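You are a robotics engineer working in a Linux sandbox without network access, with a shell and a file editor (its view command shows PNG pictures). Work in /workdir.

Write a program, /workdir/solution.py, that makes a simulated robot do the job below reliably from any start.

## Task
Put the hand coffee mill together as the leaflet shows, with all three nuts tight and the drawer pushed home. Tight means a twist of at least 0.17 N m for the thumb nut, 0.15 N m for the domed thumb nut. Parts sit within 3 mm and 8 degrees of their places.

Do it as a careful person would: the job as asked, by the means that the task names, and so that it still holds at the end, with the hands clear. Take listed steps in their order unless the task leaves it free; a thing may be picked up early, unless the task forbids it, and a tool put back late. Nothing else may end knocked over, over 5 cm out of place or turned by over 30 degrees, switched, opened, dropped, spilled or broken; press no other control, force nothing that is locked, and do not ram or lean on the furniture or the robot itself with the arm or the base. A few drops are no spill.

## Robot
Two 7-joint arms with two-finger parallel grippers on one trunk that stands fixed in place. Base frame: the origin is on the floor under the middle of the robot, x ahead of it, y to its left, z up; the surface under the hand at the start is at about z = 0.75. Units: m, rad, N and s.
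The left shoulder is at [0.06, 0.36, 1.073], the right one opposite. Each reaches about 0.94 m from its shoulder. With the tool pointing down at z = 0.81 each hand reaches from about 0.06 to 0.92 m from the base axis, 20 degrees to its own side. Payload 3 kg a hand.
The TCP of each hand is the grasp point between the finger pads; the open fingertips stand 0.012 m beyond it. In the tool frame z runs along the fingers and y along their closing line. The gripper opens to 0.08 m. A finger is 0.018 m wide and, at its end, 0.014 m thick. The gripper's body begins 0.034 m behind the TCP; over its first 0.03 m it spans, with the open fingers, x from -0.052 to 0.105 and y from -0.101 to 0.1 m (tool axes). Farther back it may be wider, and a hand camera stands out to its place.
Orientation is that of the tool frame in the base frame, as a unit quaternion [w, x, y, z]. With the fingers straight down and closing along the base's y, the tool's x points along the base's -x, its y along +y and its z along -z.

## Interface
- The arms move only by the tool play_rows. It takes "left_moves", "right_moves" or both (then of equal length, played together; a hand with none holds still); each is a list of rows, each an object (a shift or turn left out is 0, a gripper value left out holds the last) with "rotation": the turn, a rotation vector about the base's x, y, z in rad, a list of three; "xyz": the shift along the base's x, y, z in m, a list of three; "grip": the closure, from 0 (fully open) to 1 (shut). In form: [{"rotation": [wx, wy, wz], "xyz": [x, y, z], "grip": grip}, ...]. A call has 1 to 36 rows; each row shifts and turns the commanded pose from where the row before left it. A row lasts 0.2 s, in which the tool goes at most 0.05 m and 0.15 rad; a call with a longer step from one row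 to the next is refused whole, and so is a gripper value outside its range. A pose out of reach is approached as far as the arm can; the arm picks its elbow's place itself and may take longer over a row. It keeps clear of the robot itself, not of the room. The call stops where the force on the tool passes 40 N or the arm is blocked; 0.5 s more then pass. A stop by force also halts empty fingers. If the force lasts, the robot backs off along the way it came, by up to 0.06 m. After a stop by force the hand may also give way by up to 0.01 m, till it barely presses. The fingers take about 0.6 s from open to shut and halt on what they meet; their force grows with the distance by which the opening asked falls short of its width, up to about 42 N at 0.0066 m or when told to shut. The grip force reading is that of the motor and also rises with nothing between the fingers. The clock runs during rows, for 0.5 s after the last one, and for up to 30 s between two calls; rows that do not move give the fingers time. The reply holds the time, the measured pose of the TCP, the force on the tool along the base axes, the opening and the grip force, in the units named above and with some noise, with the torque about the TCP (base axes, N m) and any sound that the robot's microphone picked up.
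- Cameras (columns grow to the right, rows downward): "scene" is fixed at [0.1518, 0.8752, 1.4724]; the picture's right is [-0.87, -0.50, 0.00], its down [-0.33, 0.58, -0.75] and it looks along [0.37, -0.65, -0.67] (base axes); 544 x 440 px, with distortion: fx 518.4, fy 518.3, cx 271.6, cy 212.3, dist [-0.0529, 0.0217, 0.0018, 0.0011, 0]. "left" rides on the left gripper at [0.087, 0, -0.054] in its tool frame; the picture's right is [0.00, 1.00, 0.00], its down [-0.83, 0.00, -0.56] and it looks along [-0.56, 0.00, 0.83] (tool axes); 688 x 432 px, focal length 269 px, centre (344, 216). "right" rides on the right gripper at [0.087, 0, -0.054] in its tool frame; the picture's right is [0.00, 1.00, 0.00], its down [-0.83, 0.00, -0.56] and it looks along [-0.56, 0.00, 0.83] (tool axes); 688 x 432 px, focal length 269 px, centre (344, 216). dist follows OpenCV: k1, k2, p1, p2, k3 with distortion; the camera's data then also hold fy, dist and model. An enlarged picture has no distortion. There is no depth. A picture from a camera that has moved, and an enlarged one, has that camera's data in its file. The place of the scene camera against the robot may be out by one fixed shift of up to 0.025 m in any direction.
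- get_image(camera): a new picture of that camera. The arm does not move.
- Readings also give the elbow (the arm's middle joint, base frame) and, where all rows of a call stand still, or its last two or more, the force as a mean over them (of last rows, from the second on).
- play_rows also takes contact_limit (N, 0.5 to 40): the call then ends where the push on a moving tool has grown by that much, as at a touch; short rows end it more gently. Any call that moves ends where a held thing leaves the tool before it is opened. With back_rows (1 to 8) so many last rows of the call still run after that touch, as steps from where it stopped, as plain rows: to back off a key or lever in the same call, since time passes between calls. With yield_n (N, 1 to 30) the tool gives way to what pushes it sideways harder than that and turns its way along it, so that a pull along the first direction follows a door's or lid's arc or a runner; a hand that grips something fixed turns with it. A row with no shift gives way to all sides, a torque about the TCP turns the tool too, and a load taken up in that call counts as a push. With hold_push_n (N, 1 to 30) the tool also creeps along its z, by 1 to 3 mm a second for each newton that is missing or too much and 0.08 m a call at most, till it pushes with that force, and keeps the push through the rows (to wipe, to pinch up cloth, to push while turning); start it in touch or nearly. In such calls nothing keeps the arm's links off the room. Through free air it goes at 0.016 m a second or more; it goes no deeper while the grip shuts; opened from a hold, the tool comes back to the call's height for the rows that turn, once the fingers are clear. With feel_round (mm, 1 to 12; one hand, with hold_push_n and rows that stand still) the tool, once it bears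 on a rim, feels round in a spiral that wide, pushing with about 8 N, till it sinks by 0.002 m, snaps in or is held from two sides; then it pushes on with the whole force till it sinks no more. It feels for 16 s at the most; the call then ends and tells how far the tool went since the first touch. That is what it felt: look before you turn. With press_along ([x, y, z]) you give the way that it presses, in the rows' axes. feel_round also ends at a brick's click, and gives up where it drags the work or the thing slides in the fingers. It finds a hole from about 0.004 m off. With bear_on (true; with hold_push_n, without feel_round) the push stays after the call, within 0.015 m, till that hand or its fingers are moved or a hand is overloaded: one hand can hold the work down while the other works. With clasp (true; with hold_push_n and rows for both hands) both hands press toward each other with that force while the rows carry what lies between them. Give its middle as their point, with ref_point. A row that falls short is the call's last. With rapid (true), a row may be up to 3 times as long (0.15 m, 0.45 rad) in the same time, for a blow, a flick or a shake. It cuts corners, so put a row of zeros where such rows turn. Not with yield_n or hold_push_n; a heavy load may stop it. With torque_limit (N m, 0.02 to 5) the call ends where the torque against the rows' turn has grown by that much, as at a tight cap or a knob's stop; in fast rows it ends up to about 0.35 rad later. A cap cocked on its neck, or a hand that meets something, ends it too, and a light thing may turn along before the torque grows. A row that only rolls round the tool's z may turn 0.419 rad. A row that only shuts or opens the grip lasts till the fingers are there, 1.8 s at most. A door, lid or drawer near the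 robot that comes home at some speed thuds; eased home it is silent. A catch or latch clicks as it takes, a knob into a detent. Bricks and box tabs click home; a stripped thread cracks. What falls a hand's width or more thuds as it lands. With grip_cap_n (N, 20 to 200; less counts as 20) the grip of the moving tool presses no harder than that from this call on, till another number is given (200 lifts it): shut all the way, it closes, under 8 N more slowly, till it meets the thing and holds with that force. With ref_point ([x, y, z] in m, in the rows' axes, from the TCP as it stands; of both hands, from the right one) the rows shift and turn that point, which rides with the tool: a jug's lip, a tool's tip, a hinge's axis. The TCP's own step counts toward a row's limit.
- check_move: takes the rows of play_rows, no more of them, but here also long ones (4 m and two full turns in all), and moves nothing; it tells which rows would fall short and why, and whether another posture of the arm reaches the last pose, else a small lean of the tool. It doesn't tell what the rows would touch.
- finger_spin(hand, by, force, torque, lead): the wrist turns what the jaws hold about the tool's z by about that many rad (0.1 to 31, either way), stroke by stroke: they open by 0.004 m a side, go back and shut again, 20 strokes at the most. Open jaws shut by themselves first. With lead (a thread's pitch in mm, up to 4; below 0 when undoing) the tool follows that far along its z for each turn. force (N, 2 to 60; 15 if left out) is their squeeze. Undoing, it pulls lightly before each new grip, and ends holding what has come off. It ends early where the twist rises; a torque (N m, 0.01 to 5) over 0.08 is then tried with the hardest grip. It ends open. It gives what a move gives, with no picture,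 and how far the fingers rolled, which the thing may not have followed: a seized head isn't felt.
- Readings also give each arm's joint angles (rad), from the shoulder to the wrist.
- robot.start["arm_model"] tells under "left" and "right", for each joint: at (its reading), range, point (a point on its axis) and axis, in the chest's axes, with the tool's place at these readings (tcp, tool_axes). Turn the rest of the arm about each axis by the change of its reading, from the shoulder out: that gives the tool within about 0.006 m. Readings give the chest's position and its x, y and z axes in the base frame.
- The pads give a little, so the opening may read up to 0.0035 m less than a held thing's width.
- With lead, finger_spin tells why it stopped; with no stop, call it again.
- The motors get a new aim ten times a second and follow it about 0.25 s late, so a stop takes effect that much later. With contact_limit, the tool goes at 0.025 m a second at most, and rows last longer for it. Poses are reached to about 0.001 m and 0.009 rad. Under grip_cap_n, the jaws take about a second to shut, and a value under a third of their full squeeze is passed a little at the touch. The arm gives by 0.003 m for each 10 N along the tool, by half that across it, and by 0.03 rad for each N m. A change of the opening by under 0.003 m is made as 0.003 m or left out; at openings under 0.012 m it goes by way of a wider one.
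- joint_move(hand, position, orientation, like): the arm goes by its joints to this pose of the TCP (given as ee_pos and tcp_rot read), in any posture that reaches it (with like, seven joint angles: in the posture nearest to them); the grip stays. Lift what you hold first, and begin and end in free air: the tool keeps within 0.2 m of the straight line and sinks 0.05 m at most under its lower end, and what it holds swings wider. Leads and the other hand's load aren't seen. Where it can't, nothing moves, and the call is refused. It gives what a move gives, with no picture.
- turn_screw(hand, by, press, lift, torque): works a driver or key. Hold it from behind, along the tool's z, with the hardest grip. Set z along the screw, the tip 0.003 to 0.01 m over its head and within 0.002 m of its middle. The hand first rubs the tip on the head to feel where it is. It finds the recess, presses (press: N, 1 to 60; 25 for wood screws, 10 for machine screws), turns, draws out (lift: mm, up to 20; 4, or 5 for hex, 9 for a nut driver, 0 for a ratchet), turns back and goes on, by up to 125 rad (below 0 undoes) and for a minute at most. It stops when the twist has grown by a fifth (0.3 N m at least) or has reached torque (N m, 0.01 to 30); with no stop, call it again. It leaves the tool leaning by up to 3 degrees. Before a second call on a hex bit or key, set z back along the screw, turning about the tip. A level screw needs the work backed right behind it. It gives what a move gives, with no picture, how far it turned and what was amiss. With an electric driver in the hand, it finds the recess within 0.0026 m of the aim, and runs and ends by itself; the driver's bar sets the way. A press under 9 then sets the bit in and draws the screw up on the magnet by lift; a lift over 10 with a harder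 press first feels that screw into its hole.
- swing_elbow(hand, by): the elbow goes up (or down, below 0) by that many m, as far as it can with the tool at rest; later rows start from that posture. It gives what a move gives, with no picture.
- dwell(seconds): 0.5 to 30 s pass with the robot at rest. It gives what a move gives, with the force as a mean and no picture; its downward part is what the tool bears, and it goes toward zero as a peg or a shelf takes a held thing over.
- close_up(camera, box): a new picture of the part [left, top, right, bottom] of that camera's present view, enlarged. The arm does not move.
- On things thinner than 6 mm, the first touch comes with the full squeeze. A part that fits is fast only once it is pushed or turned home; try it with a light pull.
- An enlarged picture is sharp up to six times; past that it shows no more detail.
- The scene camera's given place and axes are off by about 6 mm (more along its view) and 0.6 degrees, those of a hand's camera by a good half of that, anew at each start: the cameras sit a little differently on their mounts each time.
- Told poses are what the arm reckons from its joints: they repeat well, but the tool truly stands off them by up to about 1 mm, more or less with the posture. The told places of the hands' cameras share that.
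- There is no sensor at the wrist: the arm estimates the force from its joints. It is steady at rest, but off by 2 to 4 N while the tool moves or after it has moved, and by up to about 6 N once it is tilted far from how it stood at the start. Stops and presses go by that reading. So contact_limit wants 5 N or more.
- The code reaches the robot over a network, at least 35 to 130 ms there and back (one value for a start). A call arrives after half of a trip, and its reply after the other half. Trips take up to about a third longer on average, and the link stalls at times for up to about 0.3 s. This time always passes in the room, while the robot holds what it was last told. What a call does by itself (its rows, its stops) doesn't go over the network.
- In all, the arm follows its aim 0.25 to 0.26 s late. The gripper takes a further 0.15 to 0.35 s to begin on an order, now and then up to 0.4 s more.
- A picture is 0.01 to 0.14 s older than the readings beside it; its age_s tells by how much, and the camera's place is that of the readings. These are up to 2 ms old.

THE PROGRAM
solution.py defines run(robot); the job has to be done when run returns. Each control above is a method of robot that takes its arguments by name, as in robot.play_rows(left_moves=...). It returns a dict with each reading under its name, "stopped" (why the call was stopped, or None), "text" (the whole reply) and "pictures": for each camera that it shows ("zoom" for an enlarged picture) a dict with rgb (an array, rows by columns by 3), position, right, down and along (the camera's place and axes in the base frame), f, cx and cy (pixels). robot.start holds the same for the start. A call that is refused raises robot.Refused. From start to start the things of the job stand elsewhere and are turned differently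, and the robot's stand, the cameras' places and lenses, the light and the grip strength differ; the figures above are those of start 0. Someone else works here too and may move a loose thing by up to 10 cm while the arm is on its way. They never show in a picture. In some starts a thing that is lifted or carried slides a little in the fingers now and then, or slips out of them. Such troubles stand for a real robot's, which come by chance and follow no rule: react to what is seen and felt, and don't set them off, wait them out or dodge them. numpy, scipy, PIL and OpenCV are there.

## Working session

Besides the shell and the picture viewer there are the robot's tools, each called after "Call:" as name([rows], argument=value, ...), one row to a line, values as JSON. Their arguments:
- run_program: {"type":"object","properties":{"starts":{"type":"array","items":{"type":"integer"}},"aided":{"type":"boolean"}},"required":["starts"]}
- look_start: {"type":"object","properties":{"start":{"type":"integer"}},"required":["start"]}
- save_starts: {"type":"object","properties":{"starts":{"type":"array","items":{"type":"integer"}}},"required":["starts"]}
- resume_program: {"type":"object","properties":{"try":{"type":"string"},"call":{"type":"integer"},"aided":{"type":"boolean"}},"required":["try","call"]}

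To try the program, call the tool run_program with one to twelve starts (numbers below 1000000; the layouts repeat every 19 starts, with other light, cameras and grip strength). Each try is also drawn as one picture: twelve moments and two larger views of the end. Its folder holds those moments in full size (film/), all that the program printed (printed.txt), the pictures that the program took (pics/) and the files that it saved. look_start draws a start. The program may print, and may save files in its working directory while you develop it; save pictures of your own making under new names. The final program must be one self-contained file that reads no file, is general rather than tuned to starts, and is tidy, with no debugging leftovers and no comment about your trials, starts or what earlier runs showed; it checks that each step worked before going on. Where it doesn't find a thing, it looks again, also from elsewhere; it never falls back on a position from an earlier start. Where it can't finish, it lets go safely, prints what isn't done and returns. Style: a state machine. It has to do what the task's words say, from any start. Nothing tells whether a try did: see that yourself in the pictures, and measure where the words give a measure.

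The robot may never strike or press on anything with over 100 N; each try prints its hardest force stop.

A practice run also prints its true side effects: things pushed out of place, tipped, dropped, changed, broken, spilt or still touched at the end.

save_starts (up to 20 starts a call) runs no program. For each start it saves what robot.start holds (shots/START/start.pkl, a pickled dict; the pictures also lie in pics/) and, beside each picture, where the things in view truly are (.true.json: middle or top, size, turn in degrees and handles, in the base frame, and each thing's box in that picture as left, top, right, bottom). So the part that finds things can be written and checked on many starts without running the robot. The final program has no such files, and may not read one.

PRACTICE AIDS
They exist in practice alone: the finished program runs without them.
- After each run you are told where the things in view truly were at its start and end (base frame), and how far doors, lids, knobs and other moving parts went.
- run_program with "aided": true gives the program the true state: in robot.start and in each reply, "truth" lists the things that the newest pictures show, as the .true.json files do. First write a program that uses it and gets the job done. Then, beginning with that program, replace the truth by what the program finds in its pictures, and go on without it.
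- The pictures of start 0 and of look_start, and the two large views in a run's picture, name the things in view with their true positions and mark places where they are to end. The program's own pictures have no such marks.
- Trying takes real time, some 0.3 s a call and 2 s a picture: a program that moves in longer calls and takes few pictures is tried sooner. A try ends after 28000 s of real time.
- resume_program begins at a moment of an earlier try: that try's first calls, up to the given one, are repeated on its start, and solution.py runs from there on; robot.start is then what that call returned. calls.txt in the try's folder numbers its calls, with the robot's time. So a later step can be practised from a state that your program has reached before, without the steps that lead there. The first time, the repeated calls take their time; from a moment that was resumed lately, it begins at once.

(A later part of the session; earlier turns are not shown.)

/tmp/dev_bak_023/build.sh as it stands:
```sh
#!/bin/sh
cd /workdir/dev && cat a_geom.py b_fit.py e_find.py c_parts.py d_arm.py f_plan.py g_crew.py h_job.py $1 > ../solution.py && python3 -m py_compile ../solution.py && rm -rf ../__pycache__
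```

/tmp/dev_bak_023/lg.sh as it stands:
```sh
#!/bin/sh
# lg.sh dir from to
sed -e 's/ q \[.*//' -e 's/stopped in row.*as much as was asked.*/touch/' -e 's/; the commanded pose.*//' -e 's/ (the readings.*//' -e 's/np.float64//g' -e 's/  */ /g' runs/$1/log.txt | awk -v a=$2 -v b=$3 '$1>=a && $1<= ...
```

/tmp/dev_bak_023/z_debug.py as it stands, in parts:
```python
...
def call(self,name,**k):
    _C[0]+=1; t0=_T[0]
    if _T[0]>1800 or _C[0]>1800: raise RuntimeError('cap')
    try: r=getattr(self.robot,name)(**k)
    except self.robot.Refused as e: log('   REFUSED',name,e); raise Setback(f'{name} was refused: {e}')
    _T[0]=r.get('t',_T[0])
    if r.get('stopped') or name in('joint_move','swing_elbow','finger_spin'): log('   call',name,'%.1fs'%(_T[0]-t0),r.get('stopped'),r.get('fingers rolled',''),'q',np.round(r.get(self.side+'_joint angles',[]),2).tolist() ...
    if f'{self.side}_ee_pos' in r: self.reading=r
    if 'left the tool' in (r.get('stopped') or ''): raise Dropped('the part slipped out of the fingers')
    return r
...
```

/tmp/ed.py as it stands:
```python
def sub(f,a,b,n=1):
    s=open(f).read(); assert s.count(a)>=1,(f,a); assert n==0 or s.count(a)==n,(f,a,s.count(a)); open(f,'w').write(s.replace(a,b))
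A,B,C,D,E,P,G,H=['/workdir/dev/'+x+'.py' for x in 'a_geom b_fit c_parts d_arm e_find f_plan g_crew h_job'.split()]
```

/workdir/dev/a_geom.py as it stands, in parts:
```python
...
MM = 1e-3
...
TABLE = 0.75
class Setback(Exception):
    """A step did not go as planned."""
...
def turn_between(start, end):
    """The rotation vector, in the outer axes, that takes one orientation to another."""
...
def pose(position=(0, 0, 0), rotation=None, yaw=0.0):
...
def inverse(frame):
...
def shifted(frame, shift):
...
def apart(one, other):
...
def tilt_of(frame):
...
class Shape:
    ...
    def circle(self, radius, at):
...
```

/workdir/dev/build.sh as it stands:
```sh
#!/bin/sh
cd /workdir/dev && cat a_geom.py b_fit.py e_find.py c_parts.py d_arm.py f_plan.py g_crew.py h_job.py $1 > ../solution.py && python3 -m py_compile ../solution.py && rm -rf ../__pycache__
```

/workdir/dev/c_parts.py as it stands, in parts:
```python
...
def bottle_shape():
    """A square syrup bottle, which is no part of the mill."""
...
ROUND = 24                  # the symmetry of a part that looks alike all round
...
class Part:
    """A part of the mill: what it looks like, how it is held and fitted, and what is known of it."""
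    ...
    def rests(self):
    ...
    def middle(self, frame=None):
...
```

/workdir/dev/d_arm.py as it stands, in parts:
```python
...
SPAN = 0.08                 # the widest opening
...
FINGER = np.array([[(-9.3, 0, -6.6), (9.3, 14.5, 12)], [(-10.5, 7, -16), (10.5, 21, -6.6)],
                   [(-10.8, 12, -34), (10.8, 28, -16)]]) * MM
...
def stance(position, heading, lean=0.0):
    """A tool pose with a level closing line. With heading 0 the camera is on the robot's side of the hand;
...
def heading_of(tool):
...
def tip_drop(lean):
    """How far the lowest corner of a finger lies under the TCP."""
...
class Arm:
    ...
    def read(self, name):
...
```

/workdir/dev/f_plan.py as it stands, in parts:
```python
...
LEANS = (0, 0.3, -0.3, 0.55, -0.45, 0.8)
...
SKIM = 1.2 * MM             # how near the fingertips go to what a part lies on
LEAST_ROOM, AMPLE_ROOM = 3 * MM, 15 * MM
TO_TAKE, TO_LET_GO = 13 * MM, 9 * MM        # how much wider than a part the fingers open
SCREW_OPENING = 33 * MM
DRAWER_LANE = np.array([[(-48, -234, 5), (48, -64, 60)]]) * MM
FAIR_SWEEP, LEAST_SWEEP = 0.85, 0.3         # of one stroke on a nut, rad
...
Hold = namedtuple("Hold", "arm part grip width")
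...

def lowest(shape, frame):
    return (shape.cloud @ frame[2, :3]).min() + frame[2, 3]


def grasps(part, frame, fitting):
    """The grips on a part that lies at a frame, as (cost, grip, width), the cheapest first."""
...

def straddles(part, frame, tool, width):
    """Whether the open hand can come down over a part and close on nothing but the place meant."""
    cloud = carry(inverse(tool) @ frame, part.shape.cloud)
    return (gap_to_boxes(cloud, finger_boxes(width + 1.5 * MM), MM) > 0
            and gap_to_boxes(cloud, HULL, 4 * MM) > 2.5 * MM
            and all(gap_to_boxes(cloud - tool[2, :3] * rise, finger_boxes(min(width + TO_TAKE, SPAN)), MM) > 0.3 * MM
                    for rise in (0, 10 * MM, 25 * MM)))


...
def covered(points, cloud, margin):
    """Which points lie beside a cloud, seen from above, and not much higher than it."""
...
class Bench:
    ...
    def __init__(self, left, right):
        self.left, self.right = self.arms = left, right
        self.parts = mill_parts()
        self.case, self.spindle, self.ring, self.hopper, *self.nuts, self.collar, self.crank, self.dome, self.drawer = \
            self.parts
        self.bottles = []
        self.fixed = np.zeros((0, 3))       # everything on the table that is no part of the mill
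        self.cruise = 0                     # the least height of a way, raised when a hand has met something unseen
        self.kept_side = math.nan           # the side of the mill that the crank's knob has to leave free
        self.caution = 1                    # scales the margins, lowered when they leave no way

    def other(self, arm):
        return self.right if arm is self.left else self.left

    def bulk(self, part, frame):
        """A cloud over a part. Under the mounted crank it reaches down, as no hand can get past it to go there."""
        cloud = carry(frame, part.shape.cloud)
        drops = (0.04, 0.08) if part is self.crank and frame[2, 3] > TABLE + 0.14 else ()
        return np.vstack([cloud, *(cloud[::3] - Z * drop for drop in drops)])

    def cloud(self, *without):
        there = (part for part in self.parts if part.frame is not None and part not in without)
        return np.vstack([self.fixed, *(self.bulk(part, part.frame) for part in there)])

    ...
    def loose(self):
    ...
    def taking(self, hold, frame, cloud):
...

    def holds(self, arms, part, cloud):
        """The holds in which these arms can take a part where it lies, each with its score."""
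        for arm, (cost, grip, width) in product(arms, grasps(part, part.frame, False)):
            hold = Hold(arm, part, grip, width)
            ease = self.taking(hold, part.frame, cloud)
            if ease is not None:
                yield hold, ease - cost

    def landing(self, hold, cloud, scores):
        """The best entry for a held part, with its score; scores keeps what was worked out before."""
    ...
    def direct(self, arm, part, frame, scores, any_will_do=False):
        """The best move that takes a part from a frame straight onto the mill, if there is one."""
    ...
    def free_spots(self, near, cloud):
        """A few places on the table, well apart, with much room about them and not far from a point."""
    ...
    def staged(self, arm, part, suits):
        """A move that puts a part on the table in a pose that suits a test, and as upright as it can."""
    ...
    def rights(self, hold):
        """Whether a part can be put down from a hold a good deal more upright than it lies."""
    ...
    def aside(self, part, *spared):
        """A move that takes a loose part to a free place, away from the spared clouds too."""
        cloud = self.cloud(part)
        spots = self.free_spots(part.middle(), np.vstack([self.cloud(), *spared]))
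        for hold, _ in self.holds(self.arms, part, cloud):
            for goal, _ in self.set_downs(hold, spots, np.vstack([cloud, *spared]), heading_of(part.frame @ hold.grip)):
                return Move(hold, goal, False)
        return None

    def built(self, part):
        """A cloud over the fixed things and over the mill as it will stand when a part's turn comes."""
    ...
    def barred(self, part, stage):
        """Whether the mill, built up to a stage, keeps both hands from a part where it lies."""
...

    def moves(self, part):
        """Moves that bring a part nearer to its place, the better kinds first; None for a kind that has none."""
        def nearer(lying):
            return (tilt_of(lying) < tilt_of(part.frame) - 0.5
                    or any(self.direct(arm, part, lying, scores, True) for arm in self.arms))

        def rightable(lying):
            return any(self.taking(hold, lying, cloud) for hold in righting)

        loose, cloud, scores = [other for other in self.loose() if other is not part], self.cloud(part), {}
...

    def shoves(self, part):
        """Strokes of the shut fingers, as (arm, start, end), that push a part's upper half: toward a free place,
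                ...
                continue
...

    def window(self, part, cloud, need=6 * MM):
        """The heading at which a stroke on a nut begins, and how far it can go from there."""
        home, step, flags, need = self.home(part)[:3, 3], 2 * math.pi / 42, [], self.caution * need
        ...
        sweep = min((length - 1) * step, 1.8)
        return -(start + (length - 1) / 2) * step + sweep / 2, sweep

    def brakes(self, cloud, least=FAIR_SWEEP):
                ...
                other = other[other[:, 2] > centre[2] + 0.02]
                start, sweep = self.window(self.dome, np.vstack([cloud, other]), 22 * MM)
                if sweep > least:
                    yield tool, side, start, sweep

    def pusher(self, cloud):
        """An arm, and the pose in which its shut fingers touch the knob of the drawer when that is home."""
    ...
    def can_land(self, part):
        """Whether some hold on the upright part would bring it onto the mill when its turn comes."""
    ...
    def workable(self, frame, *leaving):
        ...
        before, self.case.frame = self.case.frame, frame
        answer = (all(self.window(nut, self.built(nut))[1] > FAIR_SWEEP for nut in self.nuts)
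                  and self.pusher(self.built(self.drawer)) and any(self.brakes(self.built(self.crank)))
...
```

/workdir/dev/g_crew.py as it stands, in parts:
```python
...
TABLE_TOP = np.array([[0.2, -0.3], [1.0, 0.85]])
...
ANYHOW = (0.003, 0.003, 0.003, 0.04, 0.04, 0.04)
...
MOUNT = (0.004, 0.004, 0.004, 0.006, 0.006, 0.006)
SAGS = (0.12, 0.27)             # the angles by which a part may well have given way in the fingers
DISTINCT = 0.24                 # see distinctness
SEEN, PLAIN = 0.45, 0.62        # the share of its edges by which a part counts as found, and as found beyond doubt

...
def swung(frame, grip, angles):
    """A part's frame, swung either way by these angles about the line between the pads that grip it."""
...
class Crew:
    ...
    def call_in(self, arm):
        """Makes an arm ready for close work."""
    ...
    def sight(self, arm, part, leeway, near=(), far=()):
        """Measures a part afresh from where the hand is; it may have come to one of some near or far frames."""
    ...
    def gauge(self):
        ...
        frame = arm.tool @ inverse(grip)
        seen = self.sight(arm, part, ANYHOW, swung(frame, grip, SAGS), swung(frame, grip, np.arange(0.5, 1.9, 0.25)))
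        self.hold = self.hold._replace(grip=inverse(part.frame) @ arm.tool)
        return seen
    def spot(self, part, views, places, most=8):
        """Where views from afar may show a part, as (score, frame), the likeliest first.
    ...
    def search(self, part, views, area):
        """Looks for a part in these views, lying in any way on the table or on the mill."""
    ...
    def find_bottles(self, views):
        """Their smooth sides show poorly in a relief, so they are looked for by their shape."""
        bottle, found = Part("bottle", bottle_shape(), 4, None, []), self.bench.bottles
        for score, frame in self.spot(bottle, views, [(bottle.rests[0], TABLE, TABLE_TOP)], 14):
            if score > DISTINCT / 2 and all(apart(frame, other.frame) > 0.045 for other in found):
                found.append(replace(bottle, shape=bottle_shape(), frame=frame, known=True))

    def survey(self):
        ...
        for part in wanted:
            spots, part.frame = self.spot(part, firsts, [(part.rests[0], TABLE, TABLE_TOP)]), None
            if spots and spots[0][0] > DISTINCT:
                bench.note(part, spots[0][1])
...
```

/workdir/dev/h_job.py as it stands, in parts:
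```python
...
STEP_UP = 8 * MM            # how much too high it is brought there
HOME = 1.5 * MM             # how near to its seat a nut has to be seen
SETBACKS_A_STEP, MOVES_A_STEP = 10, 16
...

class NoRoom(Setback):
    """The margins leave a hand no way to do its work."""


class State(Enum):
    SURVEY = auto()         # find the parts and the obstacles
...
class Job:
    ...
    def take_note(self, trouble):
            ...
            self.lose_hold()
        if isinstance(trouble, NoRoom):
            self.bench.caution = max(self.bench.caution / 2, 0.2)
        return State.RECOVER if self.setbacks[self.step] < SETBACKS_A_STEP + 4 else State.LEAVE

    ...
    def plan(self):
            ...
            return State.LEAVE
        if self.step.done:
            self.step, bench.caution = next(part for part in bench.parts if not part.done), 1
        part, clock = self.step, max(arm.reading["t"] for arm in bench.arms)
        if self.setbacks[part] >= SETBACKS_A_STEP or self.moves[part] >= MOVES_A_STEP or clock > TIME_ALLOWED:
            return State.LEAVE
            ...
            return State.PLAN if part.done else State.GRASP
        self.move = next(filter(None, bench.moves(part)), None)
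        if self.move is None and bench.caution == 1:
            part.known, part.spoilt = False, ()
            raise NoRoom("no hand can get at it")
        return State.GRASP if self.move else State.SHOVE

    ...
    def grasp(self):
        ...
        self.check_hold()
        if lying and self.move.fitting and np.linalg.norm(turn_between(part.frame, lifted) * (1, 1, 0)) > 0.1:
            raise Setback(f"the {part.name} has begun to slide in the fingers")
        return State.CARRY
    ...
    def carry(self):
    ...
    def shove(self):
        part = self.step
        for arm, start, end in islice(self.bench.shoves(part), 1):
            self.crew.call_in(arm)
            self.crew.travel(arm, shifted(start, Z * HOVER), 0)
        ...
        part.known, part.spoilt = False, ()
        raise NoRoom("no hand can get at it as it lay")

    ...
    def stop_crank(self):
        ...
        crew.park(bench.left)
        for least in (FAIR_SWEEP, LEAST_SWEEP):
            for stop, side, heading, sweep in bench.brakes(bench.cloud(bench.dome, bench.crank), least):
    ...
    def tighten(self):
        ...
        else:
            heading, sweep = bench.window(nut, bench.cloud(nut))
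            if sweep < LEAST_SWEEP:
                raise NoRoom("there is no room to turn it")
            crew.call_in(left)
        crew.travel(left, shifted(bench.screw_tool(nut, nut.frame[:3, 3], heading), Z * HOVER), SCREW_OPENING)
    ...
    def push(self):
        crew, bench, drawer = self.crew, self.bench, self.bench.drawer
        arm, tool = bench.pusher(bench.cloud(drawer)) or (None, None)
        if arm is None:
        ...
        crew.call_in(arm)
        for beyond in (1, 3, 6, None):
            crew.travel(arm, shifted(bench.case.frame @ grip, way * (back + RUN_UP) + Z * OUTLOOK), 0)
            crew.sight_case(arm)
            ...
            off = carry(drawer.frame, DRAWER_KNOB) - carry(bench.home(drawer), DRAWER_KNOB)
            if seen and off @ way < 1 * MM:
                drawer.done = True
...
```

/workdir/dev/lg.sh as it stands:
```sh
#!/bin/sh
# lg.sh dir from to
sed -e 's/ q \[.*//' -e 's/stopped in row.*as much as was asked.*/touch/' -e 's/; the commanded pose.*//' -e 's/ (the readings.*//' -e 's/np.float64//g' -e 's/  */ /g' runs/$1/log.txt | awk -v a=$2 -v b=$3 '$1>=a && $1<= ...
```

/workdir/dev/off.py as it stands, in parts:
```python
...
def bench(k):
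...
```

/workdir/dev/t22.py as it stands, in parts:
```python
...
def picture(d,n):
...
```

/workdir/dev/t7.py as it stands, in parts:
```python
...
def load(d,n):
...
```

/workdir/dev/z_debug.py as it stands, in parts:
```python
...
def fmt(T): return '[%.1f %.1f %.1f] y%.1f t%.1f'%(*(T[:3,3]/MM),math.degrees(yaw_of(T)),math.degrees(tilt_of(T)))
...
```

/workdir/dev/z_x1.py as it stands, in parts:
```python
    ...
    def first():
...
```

```bash
cd /workdir; sh dev/lg.sh 038_start94 0 2000 170 | awk '/GRASP spindle/{f=1} /GRASP ring/{f=0} f' | grep -v -E "swing_elbow|RECOVER|PLAN| spot " | grep -v -E "fit d.*met 0.[0-3]" | cut -c1-160 | head -30; echo; sh dev/lg.sh 038_start94 0 2000 170 | grep -E "move|SETBACK|make_out|SHOVE" | awk '/second/{f=1} f' | cut -c1-170 | head -24; echo;  sh dev/lg.sh 038_start103 0 2000 170 | grep -E "move|SETBACK|make_out|SHOVE" | awk '/first/{f=1} f' | cut -c1-170 | head -24; python3 dev/mont.py m1.png 3 0.55 'runs/038_start101/d005*' 'runs/038_start101/d006*' 'runs/038_start101/d021*'
```

```text
 75.9 c47 GRASP spindle
 109.5 c49 fit d000 match spindle met 0.71 d [0. 0.1 0.4] [ 0. -0.2 0.2] [484.2 374.2 748.6] y0.2 t0.2
 112.0 c51 feel short 0.9 F [-0.4, -1.1, 2.0] side [-0.4 -0.6 0.9]
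 115.6 c55 grip 9.9 31.6
 116.8 c57 fit d006 match spindle met 0.42 d [ 0.7 5.4 -11.3] [ 6.5 -1.1 0. ] [484.2 380.0 757.3] y0.1 t6.6
 116.8 c57 fit d007 match spindle met 0.49 d [ 0.5 4.4 -7.6] [ 3.9 -0.6 0.1] [486.4 388.4 761.7] y-0.1 t10.8
 116.8 c57 fit d009 match spindle met 0.42 d [-1.4 -1.7 -6.6] [1. 0.4 0.2] [487.5 393.7 765.1] y-0.3 t16.4
 116.8 c57 SETBACK the spindle has begun to slide in the fingers
 116.8 c57 CARRY spindle
 118.8 c58 SET_DOWN spindle
 118.8 c59 fit d011 match spindle met 0.47 d [-0.3 -0.1 0.3] [-0.7 -0. -0. ] [484.8 377.6 765.0] y0.0 t0.8
 118.8 c59 fit d013 match spindle met 0.42 d [-0.3 1.3 -3.1] [ 1.4 -0.2 -0. ] [482.0 368.8 762.5] y-0.1 t5.5
 118.8 c59 fit d016 match spindle met 0.46 d [-0.6 -0.2 -0. ] [-0.5 0.2 0. ] [484.5 377.6 764.7] y0.0 t0.5
 118.8 c59 fit d017 match spindle met 0.48 d [-3.9 -9.4 -1.4] [-4.9 2.1 0.1] [483.9 378.7 763.7] y0.1 t1.7
 118.8 c59 fit d018 match spindle met 0.43 d [ 0. 0.3 -5.8] [ 4.3 -1.5 0.1] [482.4 367.8 759.7] y0.0 t2.4
 118.8 c59 fit d020 match spindle met 0.50 d [ 2.8 10.7 -10. ] [ 9.7 -2.9 0.1] [481.9 365.6 758.4] y-0.0 t5.4
 123.0 c63 feel short 1.1 F [0.2, 1.1, -0.3] side [-0.3 0. 1.1]
 124.2 c64 grip 19.3 0.0
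 125.5 c66 FIND spindle
 133.8 c70 make_out d023 spindle met 0.23 [483.7 377.1 750.0] y0.5 t0.0 -> [512.2 376.4 751.2] y-16.9 t21.4
 146.9 c76 make_out d024 spindle met 0.61 [498.2 386.3 768.0] y73.9 t97.7 -> [499.5 385.9 768.1] y-1.8 t97.6
 146.9 c76 move left spindle at [499.5 385.9 768.1] y-1.8 t97.6 h-1.8>-1.8 lean -0.30>1.40 fit cpu 0.7
 146.9 c76 GRASP spindle
 152.3 c78 fit d025 match spindle met 0.60 d [-0.6 0. 0.5] [-0.6 0.1 -0.2] [498.9 385.9 768.6] y-0.9 t98.2
 152.3 c78 fit d026 match spindle met 0.60 d [-0.9 -1.1 0.1] [-0.8 0.2 -0.2] [498.6 384.8 768.2] y-0.5 t98.4
 155.2 c80 feel short 1.4 F [0.6, 0.0, 0.9] side [0.5 0.2 1.4]
 158.9 c84 grip 9.2 31.3
 159.9 c86 fit d028 match spindle met 0.53 d [ 0.8 0.8 -2.6] [ 2.9 -0.8 -0.2] [497.7 384.3 771.4] y-18.0 t88.7
 159.9 c86 fit d030 match spindle met 0.49 d [-1.3 2.1 1.9] [-1.3 0.5 -1.3] [495.7 386.5 764.0] y-26.5 t84.6
 159.9 c86 fit d032 match spindle met 0.43 d [-2.4 -3.6 -5.6] [ 5.3 -1.7 -1.3] [494.7 380.5 777.9] y-11.1 t93.1

 636.4 c325 make_out d108 second thumb nut met 0.64 [441.4 161.7 749.1] y0.0 t0.0 -> [441.7 161.3 749.4] y-0.0 t0.6
 636.4 c325 SHOVE second thumb nut
 675.9 c329 SETBACK no hand can get at it as it lay
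 681.0 c333 make_out d109 second thumb nut met 0.66 [406.3 126.0 749.4] y-0.0 t0.6 -> [411.0 147.4 749.6] y-0.0 t0.9
 681.0 c333 SHOVE second thumb nut
 720.8 c337 SETBACK no hand can get at it as it lay
 725.7 c341 make_out d110 second thumb nut met 0.66 [446.3 112.0 749.6] y-0.0 t0.9 -> [441.7 134.4 749.6] y-0.0 t0.7
 725.7 c341 move left second thumb nut at [441.7 134.4 749.6] y-0.0 t0.7 h-2.4>-2.3 lean 0.00>-0.00 fit cpu 0.9
 750.8 c367 SETBACK there is no room to turn it
 958.1 c467 move left collar at [560.9 500.3 750.8] y-0.0 t0.0 h-1.8>-3.1 lean -0.00>0.00 fit cpu 0.3
 989.4 c494 move right crank at [800.8 -7.2 750.4] y-61.1 t0.0 h0.2>0.2 lean -0.30>-0.30 to [438.9 158.3 750.1] y-61.1 t0.0 cpu 1.4
1030.5 c521 move left crank at [438.9 158.8 750.9] y-61.7 t0.1 h-1.1>-0.7 lean 0.30>0.30 fit cpu 0.1
1061.8 c546 move left domed nut at [716.3 393.4 748.9] y0.0 t0.0 h0.8>-2.3 lean 0.00>-0.00 fit cpu 0.3
1306.6 c670 move left drawer at [582.9 -49.7 749.8] y-48.5 t0.0 h-2.4>-2.4 lean 0.00>-0.00 to [506.5 -49.6 750.0] y-48.5 t0.0 cpu 1.7
1340.5 c692 move left drawer at [506.6 -49.2 750.1] y-48.4 t0.1 h0.7>-1.6 lean -0.30>-0.30 fit cpu 0.1

 233.1 c158 move left first thumb nut at [474.3 290.9 750.5] y0.0 t0.0 h-1.0>-3.0 lean -0.30>-0.30 fit cpu 0.8
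 464.4 c276 move left crank at [750.0 121.1 750.4] y-101.0 t0.0 h1.4>0.9 lean -0.00>0.00 to [408.7 -27.0 750.0] y-131.0 t0.0 cpu 3.0
 494.0 c296 move left drawer at [539.1 7.2 750.2] y-49.1 t0.1 h0.7>-1.4 lean -0.00>0.00 to [371.6 503.9 750.0] y-169.1 t0.0 cpu 3.0
 519.4 c315 SETBACK no hand can get at it
 529.2 c319 make_out d075 second thumb nut met 0.73 [868.9 42.3 751.5] y0.0 t0.1 -> [868.3 41.9 750.9] y0.0 t0.3
 529.2 c319 SHOVE second thumb nut
 529.2 c319 SETBACK no hand can get at it as it lay
 543.8 c323 make_out d076 second thumb nut met 0.78 [868.3 41.9 750.9] y0.0 t0.3 -> [868.2 42.0 750.9] y0.0 t0.3
 543.8 c323 move left second thumb nut at [868.2 42.0 750.9] y0.0 t0.3 h-2.9>-2.3 lean 0.80>0.81 fit cpu 2.0
 711.9 c405 move left collar at [393.4 212.2 750.1] y0.0 t0.0 h2.9>-3.1 lean -0.00>0.00 fit cpu 1.0
 747.2 c432 move left crank at [409.5 -26.4 750.7] y-131.1 t0.1 h-2.3>1.6 lean 0.30>0.30 fit cpu 0.1
 819.0 c472 make_out d118 domed nut met 0.62 [529.3 368.2 765.3] y-143.8 t175.9 -> [528.5 368.1 750.5] y14.3 t0.6
 819.0 c472 move left domed nut at [528.5 368.1 750.5] y14.3 t0.6 h-1.1>-2.3 lean 0.00>0.00 fit cpu 0.4
1094.6 c625 SETBACK no hand can get at it
1114.4 c632 make_out d171 drawer met 0.76 [371.7 503.3 750.0] y-168.8 t0.0 -> [372.2 503.9 750.0] y-168.7 t0.3
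1114.4 c632 move left drawer at [372.2 503.9 750.0] y-168.7 t0.3 h1.8>-2.5 lean 0.55>0.55 fit cpu 0.2
```

View /workdir/m1.png

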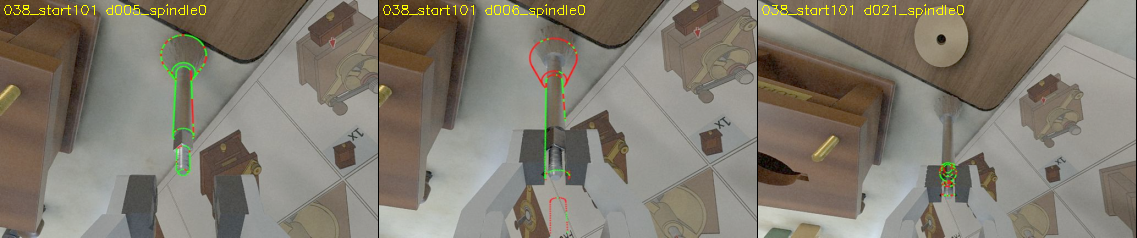

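```bash
cd /workdir; python3 dev/mont.py m1.png 3 0.55 'runs/038_start94/d000*' 'runs/038_start94/d001*' 'runs/038_start94/d007*' 'runs/038_start94/d011*' 'runs/038_start94/d020*' 'runs/038_start94/d028*';  sh dev/lg.sh 038_start94 159 200 170 | grep -v -E "swing_elbow|RECOVER|PLAN| spot " | grep -v -E "fit d.*met 0.[0-3]" | cut -c1-160 | head -30; sh dev/lg.sh 038_start94 560 640 170 | grep -v -E "swing_elbow|RECOVER|PLAN| spot |fit d" | tail -12
```

```text
 159.9 c86 fit d028 match spindle met 0.53 d [ 0.8 0.8 -2.6] [ 2.9 -0.8 -0.2] [497.7 384.3 771.4] y-18.0 t88.7
 159.9 c86 fit d030 match spindle met 0.49 d [-1.3 2.1 1.9] [-1.3 0.5 -1.3] [495.7 386.5 764.0] y-26.5 t84.6
 159.9 c86 fit d032 match spindle met 0.43 d [-2.4 -3.6 -5.6] [ 5.3 -1.7 -1.3] [494.7 380.5 777.9] y-11.1 t93.1
 159.9 c86 fit d033 match spindle met 0.70 d [ 1.9 4. -6.4] [ 5.6 -1.6 -0. ] [498.8 387.6 767.5] y-22.8 t85.9
 159.9 c86 CARRY spindle
 162.4 c87 call play_rows 2.5s stopped in row 7 (left hand): the held thing left the tool
 162.4 c87 travel: the part slipped out of the fingers from [519.6 462.1 780.3] y74.5 t162.0 h-1.84 [-0.52, 0.44, 0.23, 2.34, 0.3, 0.56, -2.41] to [695.7 185.7 
 162.4 c87 SETBACK the part slipped out of the fingers
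 162.4 c87 FIND spindle
 170.7 c91 make_out d034 spindle met 0.24 [551.3 322.2 758.5] y-55.0 t62.4 -> [570.0 356.6 750.0] y-0.0 t1.9
 195.5 c99 make_out d035 spindle met 0.55 [437.6 432.2 768.1] y38.5 t97.7 -> [432.8 439.4 767.9] y-24.7 t97.6
 195.5 c99 move left spindle at [432.8 439.4 767.9] y-24.7 t97.6 h-2.5>-1.8 lean -0.30>1.40 fit cpu 0.7
 195.5 c99 GRASP spindle
 586.1 c306 feel short 0.3 F [1.0, -0.4, -0.5] side [-0.1 -0.1 0.3]
 589.7 c310 grip 30.7 31.4
 590.7 c312 CARRY second thumb nut
 592.8 c313 SET_DOWN second thumb nut
 596.7 c318 feel short 1.1 F [-0.8, -0.9, 3.1] side [-0.4 0.2 1.1]
 597.9 c319 grip 40.3 0.1
 599.1 c321 SETBACK no hand can get at it
 599.1 c321 FIND second thumb nut
 636.4 c325 make_out d108 second thumb nut met 0.64 [441.4 161.7 749.1] y0.0 t0.0 -> [441.7 161.3 749.4] y-0.0 t0.6
 636.4 c325 SHOVE second thumb nut
```

View /workdir/m1.png

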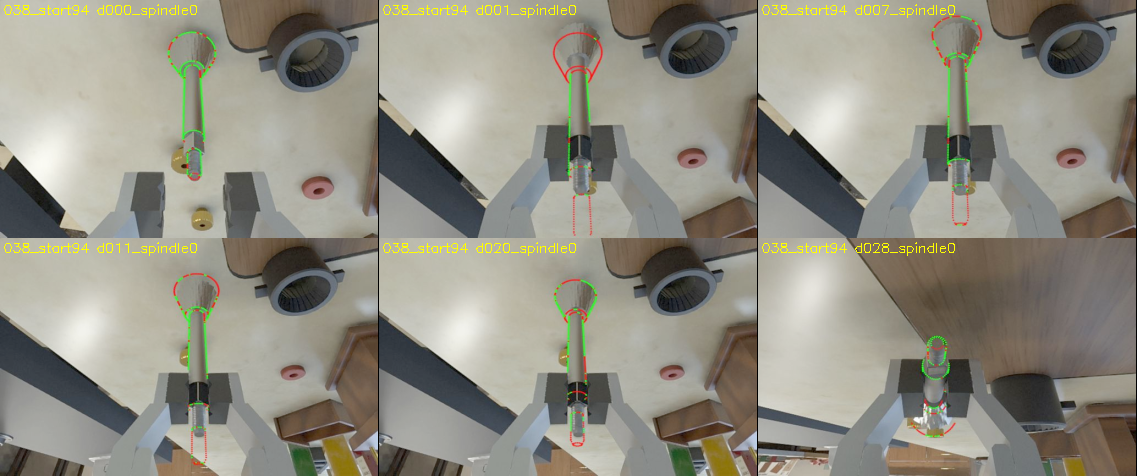

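```bash
cd /workdir; ls runs/038_start94/st* | tr '\n' ' '; cat > dev/t31.py <<'E'
__name__='x'; exec(open('/workdir/dev/t7.py').read())
def topview(b,name,extra=()):
    im=np.full((800,1000,3),255,np.uint8)
    def px(P): return np.c_[(0.75-P[:,1])*1000,(1.05-P[:,0])*1000].astype(int)
    F=b.fixed[np.argsort(b.fixed[:,2])]
    for (u,v),z in zip(px(F),F[:,2]): cv2.circle(im,(int(u),int(v)),3,tuple(int(x) for x in cv2.applyColorMap(np.uint8([[min((z-TABLE)*800,255)]]),cv2.COLORMAP_JET)[0,0]),-1)
    for p in b.parts:
        if p.frame is not None:
            for u,v in px(p.cloud[::5]): cv2.circle(im,(int(u),int(v)),0,(0,0,0),-1)
    for P in extra:
        for u,v in px(P[::5]): cv2.circle(im,(int(u),int(v)),0,(200,0,200),-1)
    cv2.imwrite(name,im)
if len(sys.argv)>1 and sys.argv[1]=='1':
  for k,(d,n) in enumerate((('runs/038_start94',321),('runs/038_start99',379),('runs/038_start101',315),('runs/038_start103',319))):
    c,b=load(d,n); topview(b,'/tmp/o%d.png'%k); p=next(p for p in b.parts if not p.done)
    for b.caution in (1,.5,.2):
        t0=time.time(); print(d,p.name,b.caution,'holds',len(list(b.holds(b.arms,p,b.cloud(p)))),'land',b.can_land(p),'shoves',len(list(islice(b.shoves(p),1))),'%.1f'%(time.time()-t0))
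E
OMP_NUM_THREADS=1 python3 dev/t31.py 1; python3 dev/mont.py m1.png 2 1.1 /tmp/o[0-3].png
```

```text
runs/038_start94/st047.pk runs/038_start94/st066.pk runs/038_start94/st076.pk runs/038_start94/st087.pk runs/038_start94/st099.pk runs/038_start94/st128.pk runs/038_start94/st157.pk runs/038_start94/st195.pk runs/038_start94/st217.pk runs/038_start94/st282.pk runs/038_start94/st301.pk runs/038_start94/st321.pk runs/038_start94/st325.pk runs/038_start94/st329.pk runs/038_start94/st333.pk runs/038_start94/st337.pk runs/038_start94/st341.pk runs/038_start94/st367.pk runs/038_start94/st411.pk runs/038_start94/st467.pk runs/038_start94/st491.pk runs/038_start94/st494.pk runs/038_start94/st521.pk runs/038_start94/st546.pk runs/038_start94/st569.pk runs/038_start94/st670.pk runs/038_start94/st692.pk runs/038_start94/st724.pk runs/038_start94/st733.pk runs/038_start94/start.pk runs/038_start94 second thumb nut 1 holds 218 land False shoves 1 2.4
runs/038_start94 second thumb nut 0.5 holds 218 land False shoves 1 2.4
runs/038_start94 second thumb nut 0.2 holds 218 land True shoves 1 1.9
runs/038_start99 first thumb nut 1 holds 0 land True shoves 0 3.2
runs/038_start99 first thumb nut 0.5 holds 0 land True shoves 0 3.2
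runs/038_start99 first thumb nut 0.2 holds 0 land True shoves 0 3.2
runs/038_start101 ring burr 1 holds 0 land True shoves 1 0.7
runs/038_start101 ring burr 0.5 holds 0 land True shoves 1 0.4
runs/038_start101 ring burr 0.2 holds 0 land True shoves 1 0.4
runs/038_start103 second thumb nut 1 holds 0 land True shoves 0 8.2
runs/038_start103 second thumb nut 0.5 holds 0 land True shoves 0 7.6
runs/038_start103 second thumb nut 0.2 holds 1 land True shoves 0 7.6
```

View /workdir/m1.png

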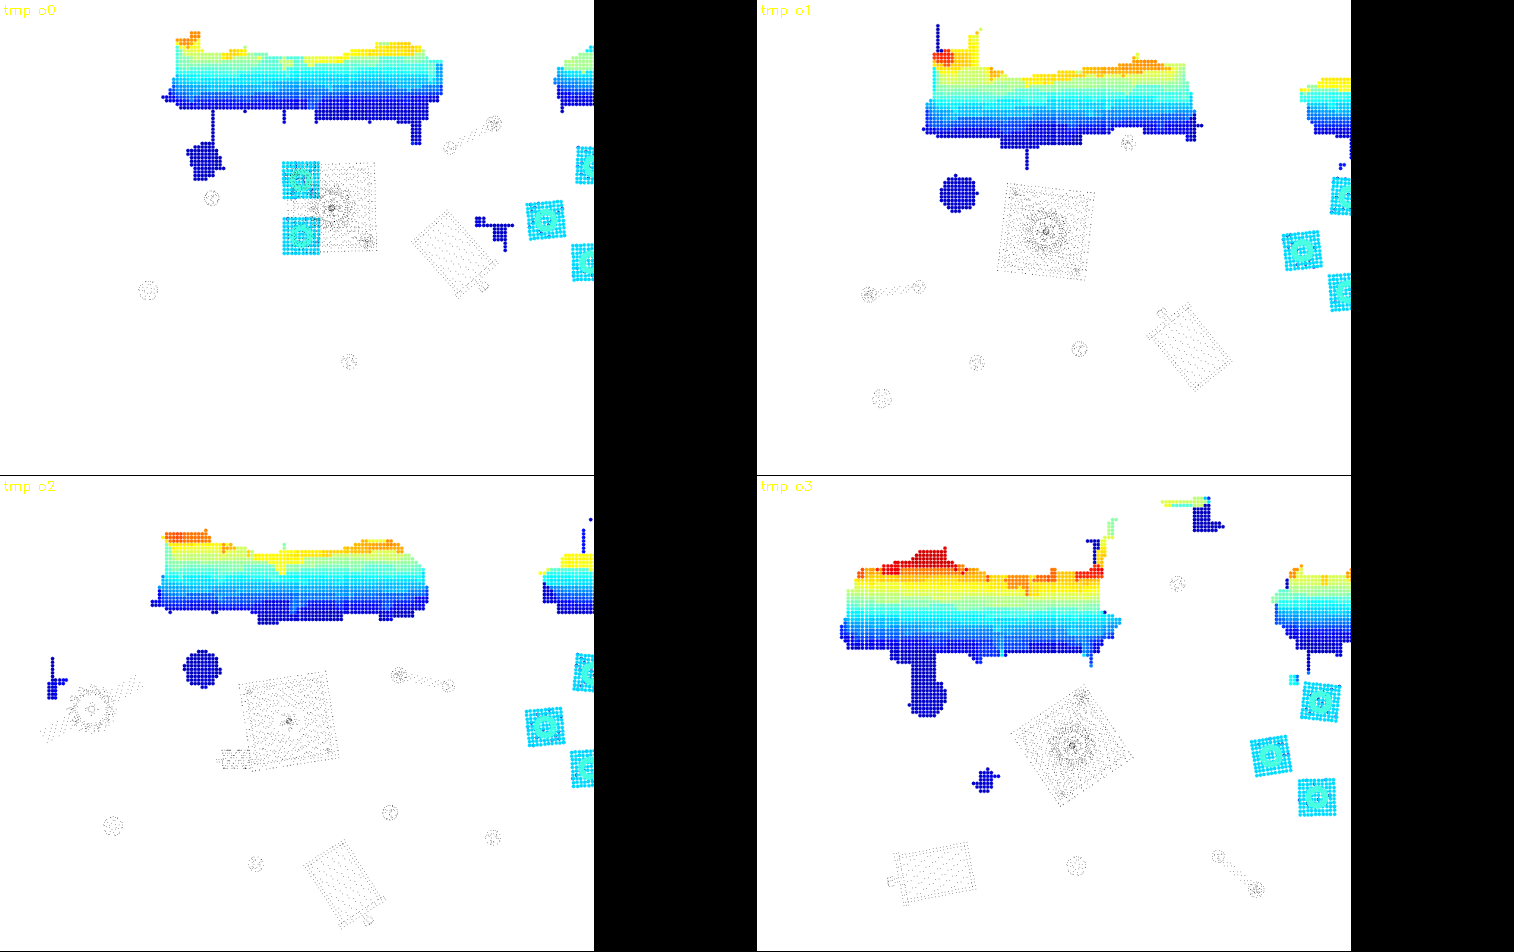

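```bash
cd /workdir; cp -r dev /tmp/dev_bak_038; grep "spot bottle" runs/038_start94/log.txt | cut -c1-260; python3 - <<'E'
exec(open('/tmp/ed.py').read())
# rough grasps
sub(P,'''def straddles(part, frame, tool, width):''','''def rough_grasps(part, frame):
    """Grips from any side on whatever of a part lies between the pads; they only serve to get it out of a corner."""
    cloud = carry(frame, part.shape.cloud)
    x, y, z = cloud.mean(0)
    for lean, k in product(LEANS, range(ROUND)):
        tool = stance((x, y, max(z - 6 * MM, cloud[:, 2].min() + SKIM) + tip_drop(lean)), 2 * math.pi * k / ROUND, lean)
        inside = carry(inverse(tool), cloud)
        across = inside[((inside > FINGER[0, 0]) & (inside < FINGER[0, 1]))[:, ::2].all(1), 1]
        if len(across) and np.ptp(across) < SPAN - TO_LET_GO:
            grip = inverse(frame) @ tool @ pose(Y * (across.min() + across.max()) / 2)
            yield (12 * abs(lean) + 20) * MM + 0.3 * np.ptp(across), grip, np.ptp(across)


def straddles(part, frame, tool, width):''')
sub(P,'''    def holds(self, arms, part, cloud):
        """The holds in which these arms can take a part where it lies, each with its score."""
        for arm, (cost, grip, width) in product(arms, grasps(part, part.frame, False)):''','''    def holds(self, arms, part, cloud, anyhow=False):
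        """The holds in which these arms can take a part where it lies, each with its score."""
        grips = [*grasps(part, part.frame, False), *(rough_grasps(part, part.frame) if anyhow else ())]
        for arm, (cost, grip, width) in product(arms, grips):''')
sub(P,'''        for hold, _ in self.holds(self.arms, part, cloud):
            for goal, _ in self.set_downs''','''        for hold, _ in sorted(self.holds(self.arms, part, cloud, True), key=lambda entry: -entry[1]):
            for goal, _ in self.set_downs''')
s=open(P).read(); a=s.index("    def moves(self, part):"); b=s.index("    def shoves(self")
s=s[:a]+'''    def onward(self, part):
        """A move that fits a part, or else one that lays it down in a better way; None if there is none."""
        def nearer(lying):
            return (tilt_of(lying) < tilt_of(part.frame) - 0.5
                    or any(self.direct(arm, part, lying, scores, True) for arm in self.arms))

        def rightable(lying):
            return any(self.taking(hold, lying, cloud) for hold in righting)

        cloud, scores = self.cloud(part), {}
        move = (first(self.direct(arm, part, part.frame, scores) for arm in self.arms)
                or first(self.staged(arm, part, nearer) for arm in self.arms))
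        if move is None and tilt_of(part.frame) > 0.5:
            holds = (Hold(arm, part, *grasp[1:]) for arm in self.arms for grasp in grasps(part, part.frame, False))
            righting = [hold for hold in holds if self.rights(hold)]
            move = first(self.staged(arm, part, rightable) for arm in self.arms)
        return move

    def hindrances(self, part):
        """The loose parts but for which a part could be moved onward."""
        near = {other: other.frame for other in self.loose() if other is not part
                and min(np.linalg.norm(other.middle() - one.middle()) for one in (part, self.case)) < 0.25}
        for other in near:
            other.frame = None
        move = near and self.onward(part)
        for other, frame in near.items():
            other.frame = frame
        return [other for other in near if move and (self.taking(move.hold, part.frame, other.cloud) is None
                                                     or move.fitting and not self.landing(move.hold, other.cloud, {})[0])]

    def moves(self, part):
        """Moves that serve to bring a part to its place, the better kinds first; None for a kind that has none."""
        if part in (self.spindle, self.hopper):
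            yield from (self.aside(other) for other in self.loose() if other is not part and self.barred(other, other))
        yield self.onward(part)
        yield from map(self.aside, self.hindrances(part))
        place = part.middle()
        if self.caution < 1 and np.linalg.norm(self.free_spots(place, self.cloud(part))[0] - place[:2]) > 0.05:
            yield self.aside(part)

'''+s[b:]
open(P,'w').write(s)
sub(P,'''def lowest(shape, frame):''','''def first(findings):
    return next(filter(None, findings), None)


def lowest(shape, frame):''')
sub(P,'''    def other(self, arm):
        return self.right if arm is self.left else self.left
''','''    def other(self, arm):
        return self.right if arm is self.left else self.left

    def safest(self, search):
        """The first thing that a search comes up with, under ever smaller margins; None if there is none."""
        for self.caution in CAUTIONS:
            found = first(search())
            if found:
                return found
        self.caution = 1
        return None
''')
sub(P,"LEAST_ROOM, AMPLE_ROOM = 3 * MM, 15 * MM\n","LEAST_ROOM, AMPLE_ROOM = 3 * MM, 15 * MM\nCAUTIONS = (1, 0.5, 0.2)    # the shares of these margins that are tried in turn\n")
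sub(P,"        self.caution = 1                    # scales the margins, lowered when they leave no way","        self.caution = 1                    # see CAUTIONS")
sub(P,'''    def window(self, part, cloud, need=6 * MM):
        """The heading at which a stroke on a nut begins, and how far it can go from there."""''','''    def window(self, part, cloud, least, need=6 * MM):
        """The heading at which a stroke on a nut begins and how far it can go from there; None if too little."""''')
sub(P,"        return -(start + (length - 1) / 2) * step + sweep / 2, sweep\n","        return (-(start + (length - 1) / 2) * step + sweep / 2, sweep) if sweep > least else None\n")
sub(P,'''                start, sweep = self.window(self.dome, np.vstack([cloud, other]), 22 * MM)
                if sweep > least:
                    yield tool, side, start, sweep''','''                window = self.window(self.dome, np.vstack([cloud, other]), least, 22 * MM)
                if window:
                    yield tool, side, *window''')
sub(P,"all(self.window(nut, self.built(nut))[1] > FAIR_SWEEP for nut in self.nuts)","all(self.window(nut, self.built(nut), FAIR_SWEEP) for nut in self.nuts)")
# job
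sub(H,'''class NoRoom(Setback):
    """The margins leave a hand no way to do its work."""


''','')
sub(H,'''        if isinstance(trouble, NoRoom):
            self.bench.caution = max(self.bench.caution / 2, 0.2)
''','')
sub(H,'''        if self.step.done:
            self.step, bench.caution = next(part for part in bench.parts if not part.done), 1
        part, clock = self.step, max(arm.reading["t"] for arm in bench.arms)
''','''        part = self.step = next(part for part in bench.parts if not part.done)
        bench.caution, clock = 1, max(arm.reading["t"] for arm in bench.arms)
''')
sub(H,'''        self.move = next(filter(None, bench.moves(part)), None)
        if self.move is None and bench.caution == 1:
            part.known, part.spoilt = False, ()
            raise NoRoom("no hand can get at it")
''','''        self.move = bench.safest(lambda: bench.moves(part))
''')
sub(H,'''        for arm, start, end in islice(self.bench.shoves(part), 1):
            self.crew.call_in(arm)''','''        stroke = self.bench.safest(lambda: self.bench.shoves(part))
        if stroke:
            arm, start, end = stroke
            self.crew.call_in(arm)''')
sub(H,'raise NoRoom("no hand can get at it as it lay")','raise Setback("no hand could take it as it lay")')
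sub(H,'''        for least in (FAIR_SWEEP, LEAST_SWEEP):''','''        for bench.caution, least in product(CAUTIONS, (FAIR_SWEEP, LEAST_SWEEP)):''')
sub(H,'''            heading, sweep = bench.window(nut, bench.cloud(nut))
            if sweep < LEAST_SWEEP:
                raise NoRoom("there is no room to turn it")
''','''            heading, sweep = bench.safest(lambda: [bench.window(nut, bench.cloud(nut), LEAST_SWEEP)]) or (None, None)
            if sweep is None:
                raise Setback("there is no room to turn it")
''')
sub(H,"bench.pusher(bench.cloud(drawer)) or (None, None)","bench.safest(lambda: [bench.pusher(bench.cloud(drawer))]) or (None, None)")
sub(H,"raise NoRoom(","raise Setback(",0)
# drawer home
sub(H,"        for beyond in (1, 3, 6, None):\n","        for allowed, beyond in PUSHES:\n")
sub(H,"if seen and off @ way < 1 * MM:","if seen and off @ way < allowed * MM:")
sub(H,"HOME = 1.5 * MM ","""# How near to home the drawer has to be seen, and else how far past home the next push aims, mm. A push that aims
# past home ends at the drawer's stop, so each leaves less to be asked of the picture.
PUSHES = ((1, 1), (1, 3), (2.5, 6), (3, None))
HOME = 1.5 * MM """)
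# slides
sub(H,'''        if lying and self.move.fitting and np.linalg.norm(turn_between(part.frame, lifted) * (1, 1, 0)) > 0.1:
''','''        sagged = np.linalg.norm(turn_between(part.frame, lifted) * (1, 1, 0)) > 0.1
        if lying and self.move.fitting and (sagged or apart(crew.hold.grip, hold.grip) > 4 * MM):
''')
sub(G,'''        seen = self.sight(arm, part, ANYHOW, swung(frame, grip, SAGS), swung(frame, grip, np.arange(0.5, 1.9, 0.25)))
''','''        near = [*(shifted(frame, -Z * slide) for slide in SLIDES), *swung(frame, grip, SAGS)]
        seen = self.sight(arm, part, ANYHOW, near, swung(frame, grip, np.arange(0.5, 1.9, 0.25)))
''')
sub(G,'''SAGS = (0.12, 0.27)             # the angles by which a part may well have given way in the fingers
''','''SAGS = (0.12, 0.27)             # the angles by which a part may well have given way in the fingers
SLIDES = (0.007, 0.014, 0.02)   # and how far it may have slid down in them
''')
# survey keeps the last place
sub(G,'''            spots, part.frame = self.spot(part, firsts, [(part.rests[0], TABLE, TABLE_TOP)]), None
''','''            spots = self.spot(part, firsts, [(part.rests[0], TABLE, TABLE_TOP)])
''')
# phantom bottles
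sub(G,'''        bottle, found = Part("bottle", bottle_shape(), 4, None, []), self.bench.bottles
        for score, frame in self.spot(bottle, views, [(bottle.rests[0], TABLE, TABLE_TOP)], 14):
            if score > DISTINCT / 2 and all(apart(frame, other.frame) > 0.045 for other in found):
                found.append(replace(bottle, shape=bottle_shape(), frame=frame, known=True))''','''        bottle = Part("bottle", bottle_shape(), 4, None, [])
        for score, frame in self.spot(bottle, views, [(bottle.rests[0], TABLE, TABLE_TOP)], 14):
            foot = carry(frame, bottle.shape.cloud[::9] * (1, 1, 0))
            if score > DISTINCT / 2 and all(covered(foot, one.cloud, 3 * MM).mean() < 0.1 for one in self.bench.seen()):
                self.bench.bottles.append(replace(bottle, shape=bottle_shape(), frame=frame, known=True))''')
E
sh dev/build.sh z_debug.py; cat > dev/t32.py <<'E'
__name__='x'; exec(open('/workdir/dev/t7.py').read())
for a in sys.argv[1:]:
    d,n=a.split(':'); c,b=load('runs/'+d,int(n)); p=next(p for p in b.parts if not p.done); t0=time.time()
    m=b.safest(lambda:b.moves(p))
    if m: t=m.hold.part.frame@m.hold.grip; print(a,p.name,'caution',b.caution,m.hold.arm.side,m.hold.part.name,fmt(m.hold.part.frame),'w%.1f h%.2f lean %.2f'%(m.hold.width/MM,heading_of(t),math.atan2(t[2,0],-t[2,2])),'fit' if m.fitting else fmt(m.goal),'%.1fs'%(time.time()-t0))
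    else: print(a,'none','%.1fs'%(time.time()-t0))
E
OMP_NUM_THREADS=1 python3 dev/t32.py 038_start99:317 038_start101:142 038_start101:315 038_start103:276 038_start103:319
```

```text
  75.9 c47    spot bottle 0.28 [771.0 -251.3 745.4] y-2.7 t0.1 | 0.26 [679.4 -169.0 746.0] y5.5 t0.1 | 0.23 [608.5 -244.1 746.3] y1.6 t0.0 | 0.14 [746.8 243.1 745.7] y0.4 t0.1 | 0.12 [652.3 242.8 743.9] y-0.3 t0.0 tint [[0.21, -0.05], [0.15, 0.03]]
 821.4 c411    spot bottle 0.25 [679.3 -169.0 745.9] y5.7 t0.0 | 0.25 [608.9 -245.5 745.2] y2.6 t0.1 | 0.25 [770.9 -250.8 745.2] y-2.3 t0.1 | 0.10 [754.4 243.2 745.8] y-0.0 t0.1 | 0.09 [672.5 -159.4 743.5] y1.3 t0.0 tint [[0.09, -0.15], [0.15, -0.2]]
038_start99:317 first thumb nut caution 0.5 left first thumb nut [808.7 134.4 754.6] yaw 8.7 tilt 48.88 w25.6 h0.00 lean -0.30 [445.4 404.0 754.9] yaw -51.3 tilt 48.17 21.1s
038_start101:142 ring burr caution 0.5 left ring burr [617.4 351.2 774.1] yaw 65.0 tilt 89.88 w44.6 h1.57 lean 0.80 [461.6 574.0 773.3] yaw 92.1 tilt 65.79 19.4s
038_start101:315 ring burr caution 0.5 left ring burr [588.6 352.6 773.4] yaw 90.5 tilt 90.03 w31.1 h1.57 lean 0.80 [475.5 420.1 773.4] yaw 90.5 tilt 90.06 19.2s
038_start103:276 second thumb nut caution 0.2 left second thumb nut [868.9 42.3 751.5] yaw 0.0 tilt 0.05 w25.0 h-2.88 lean 0.80 fit 13.9s
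038_start103:319 second thumb nut caution 0.2 left second thumb nut [868.3 41.9 750.9] yaw 0.0 tilt 0.35 w25.0 h-2.88 lean 0.80 fit 19.9s
```

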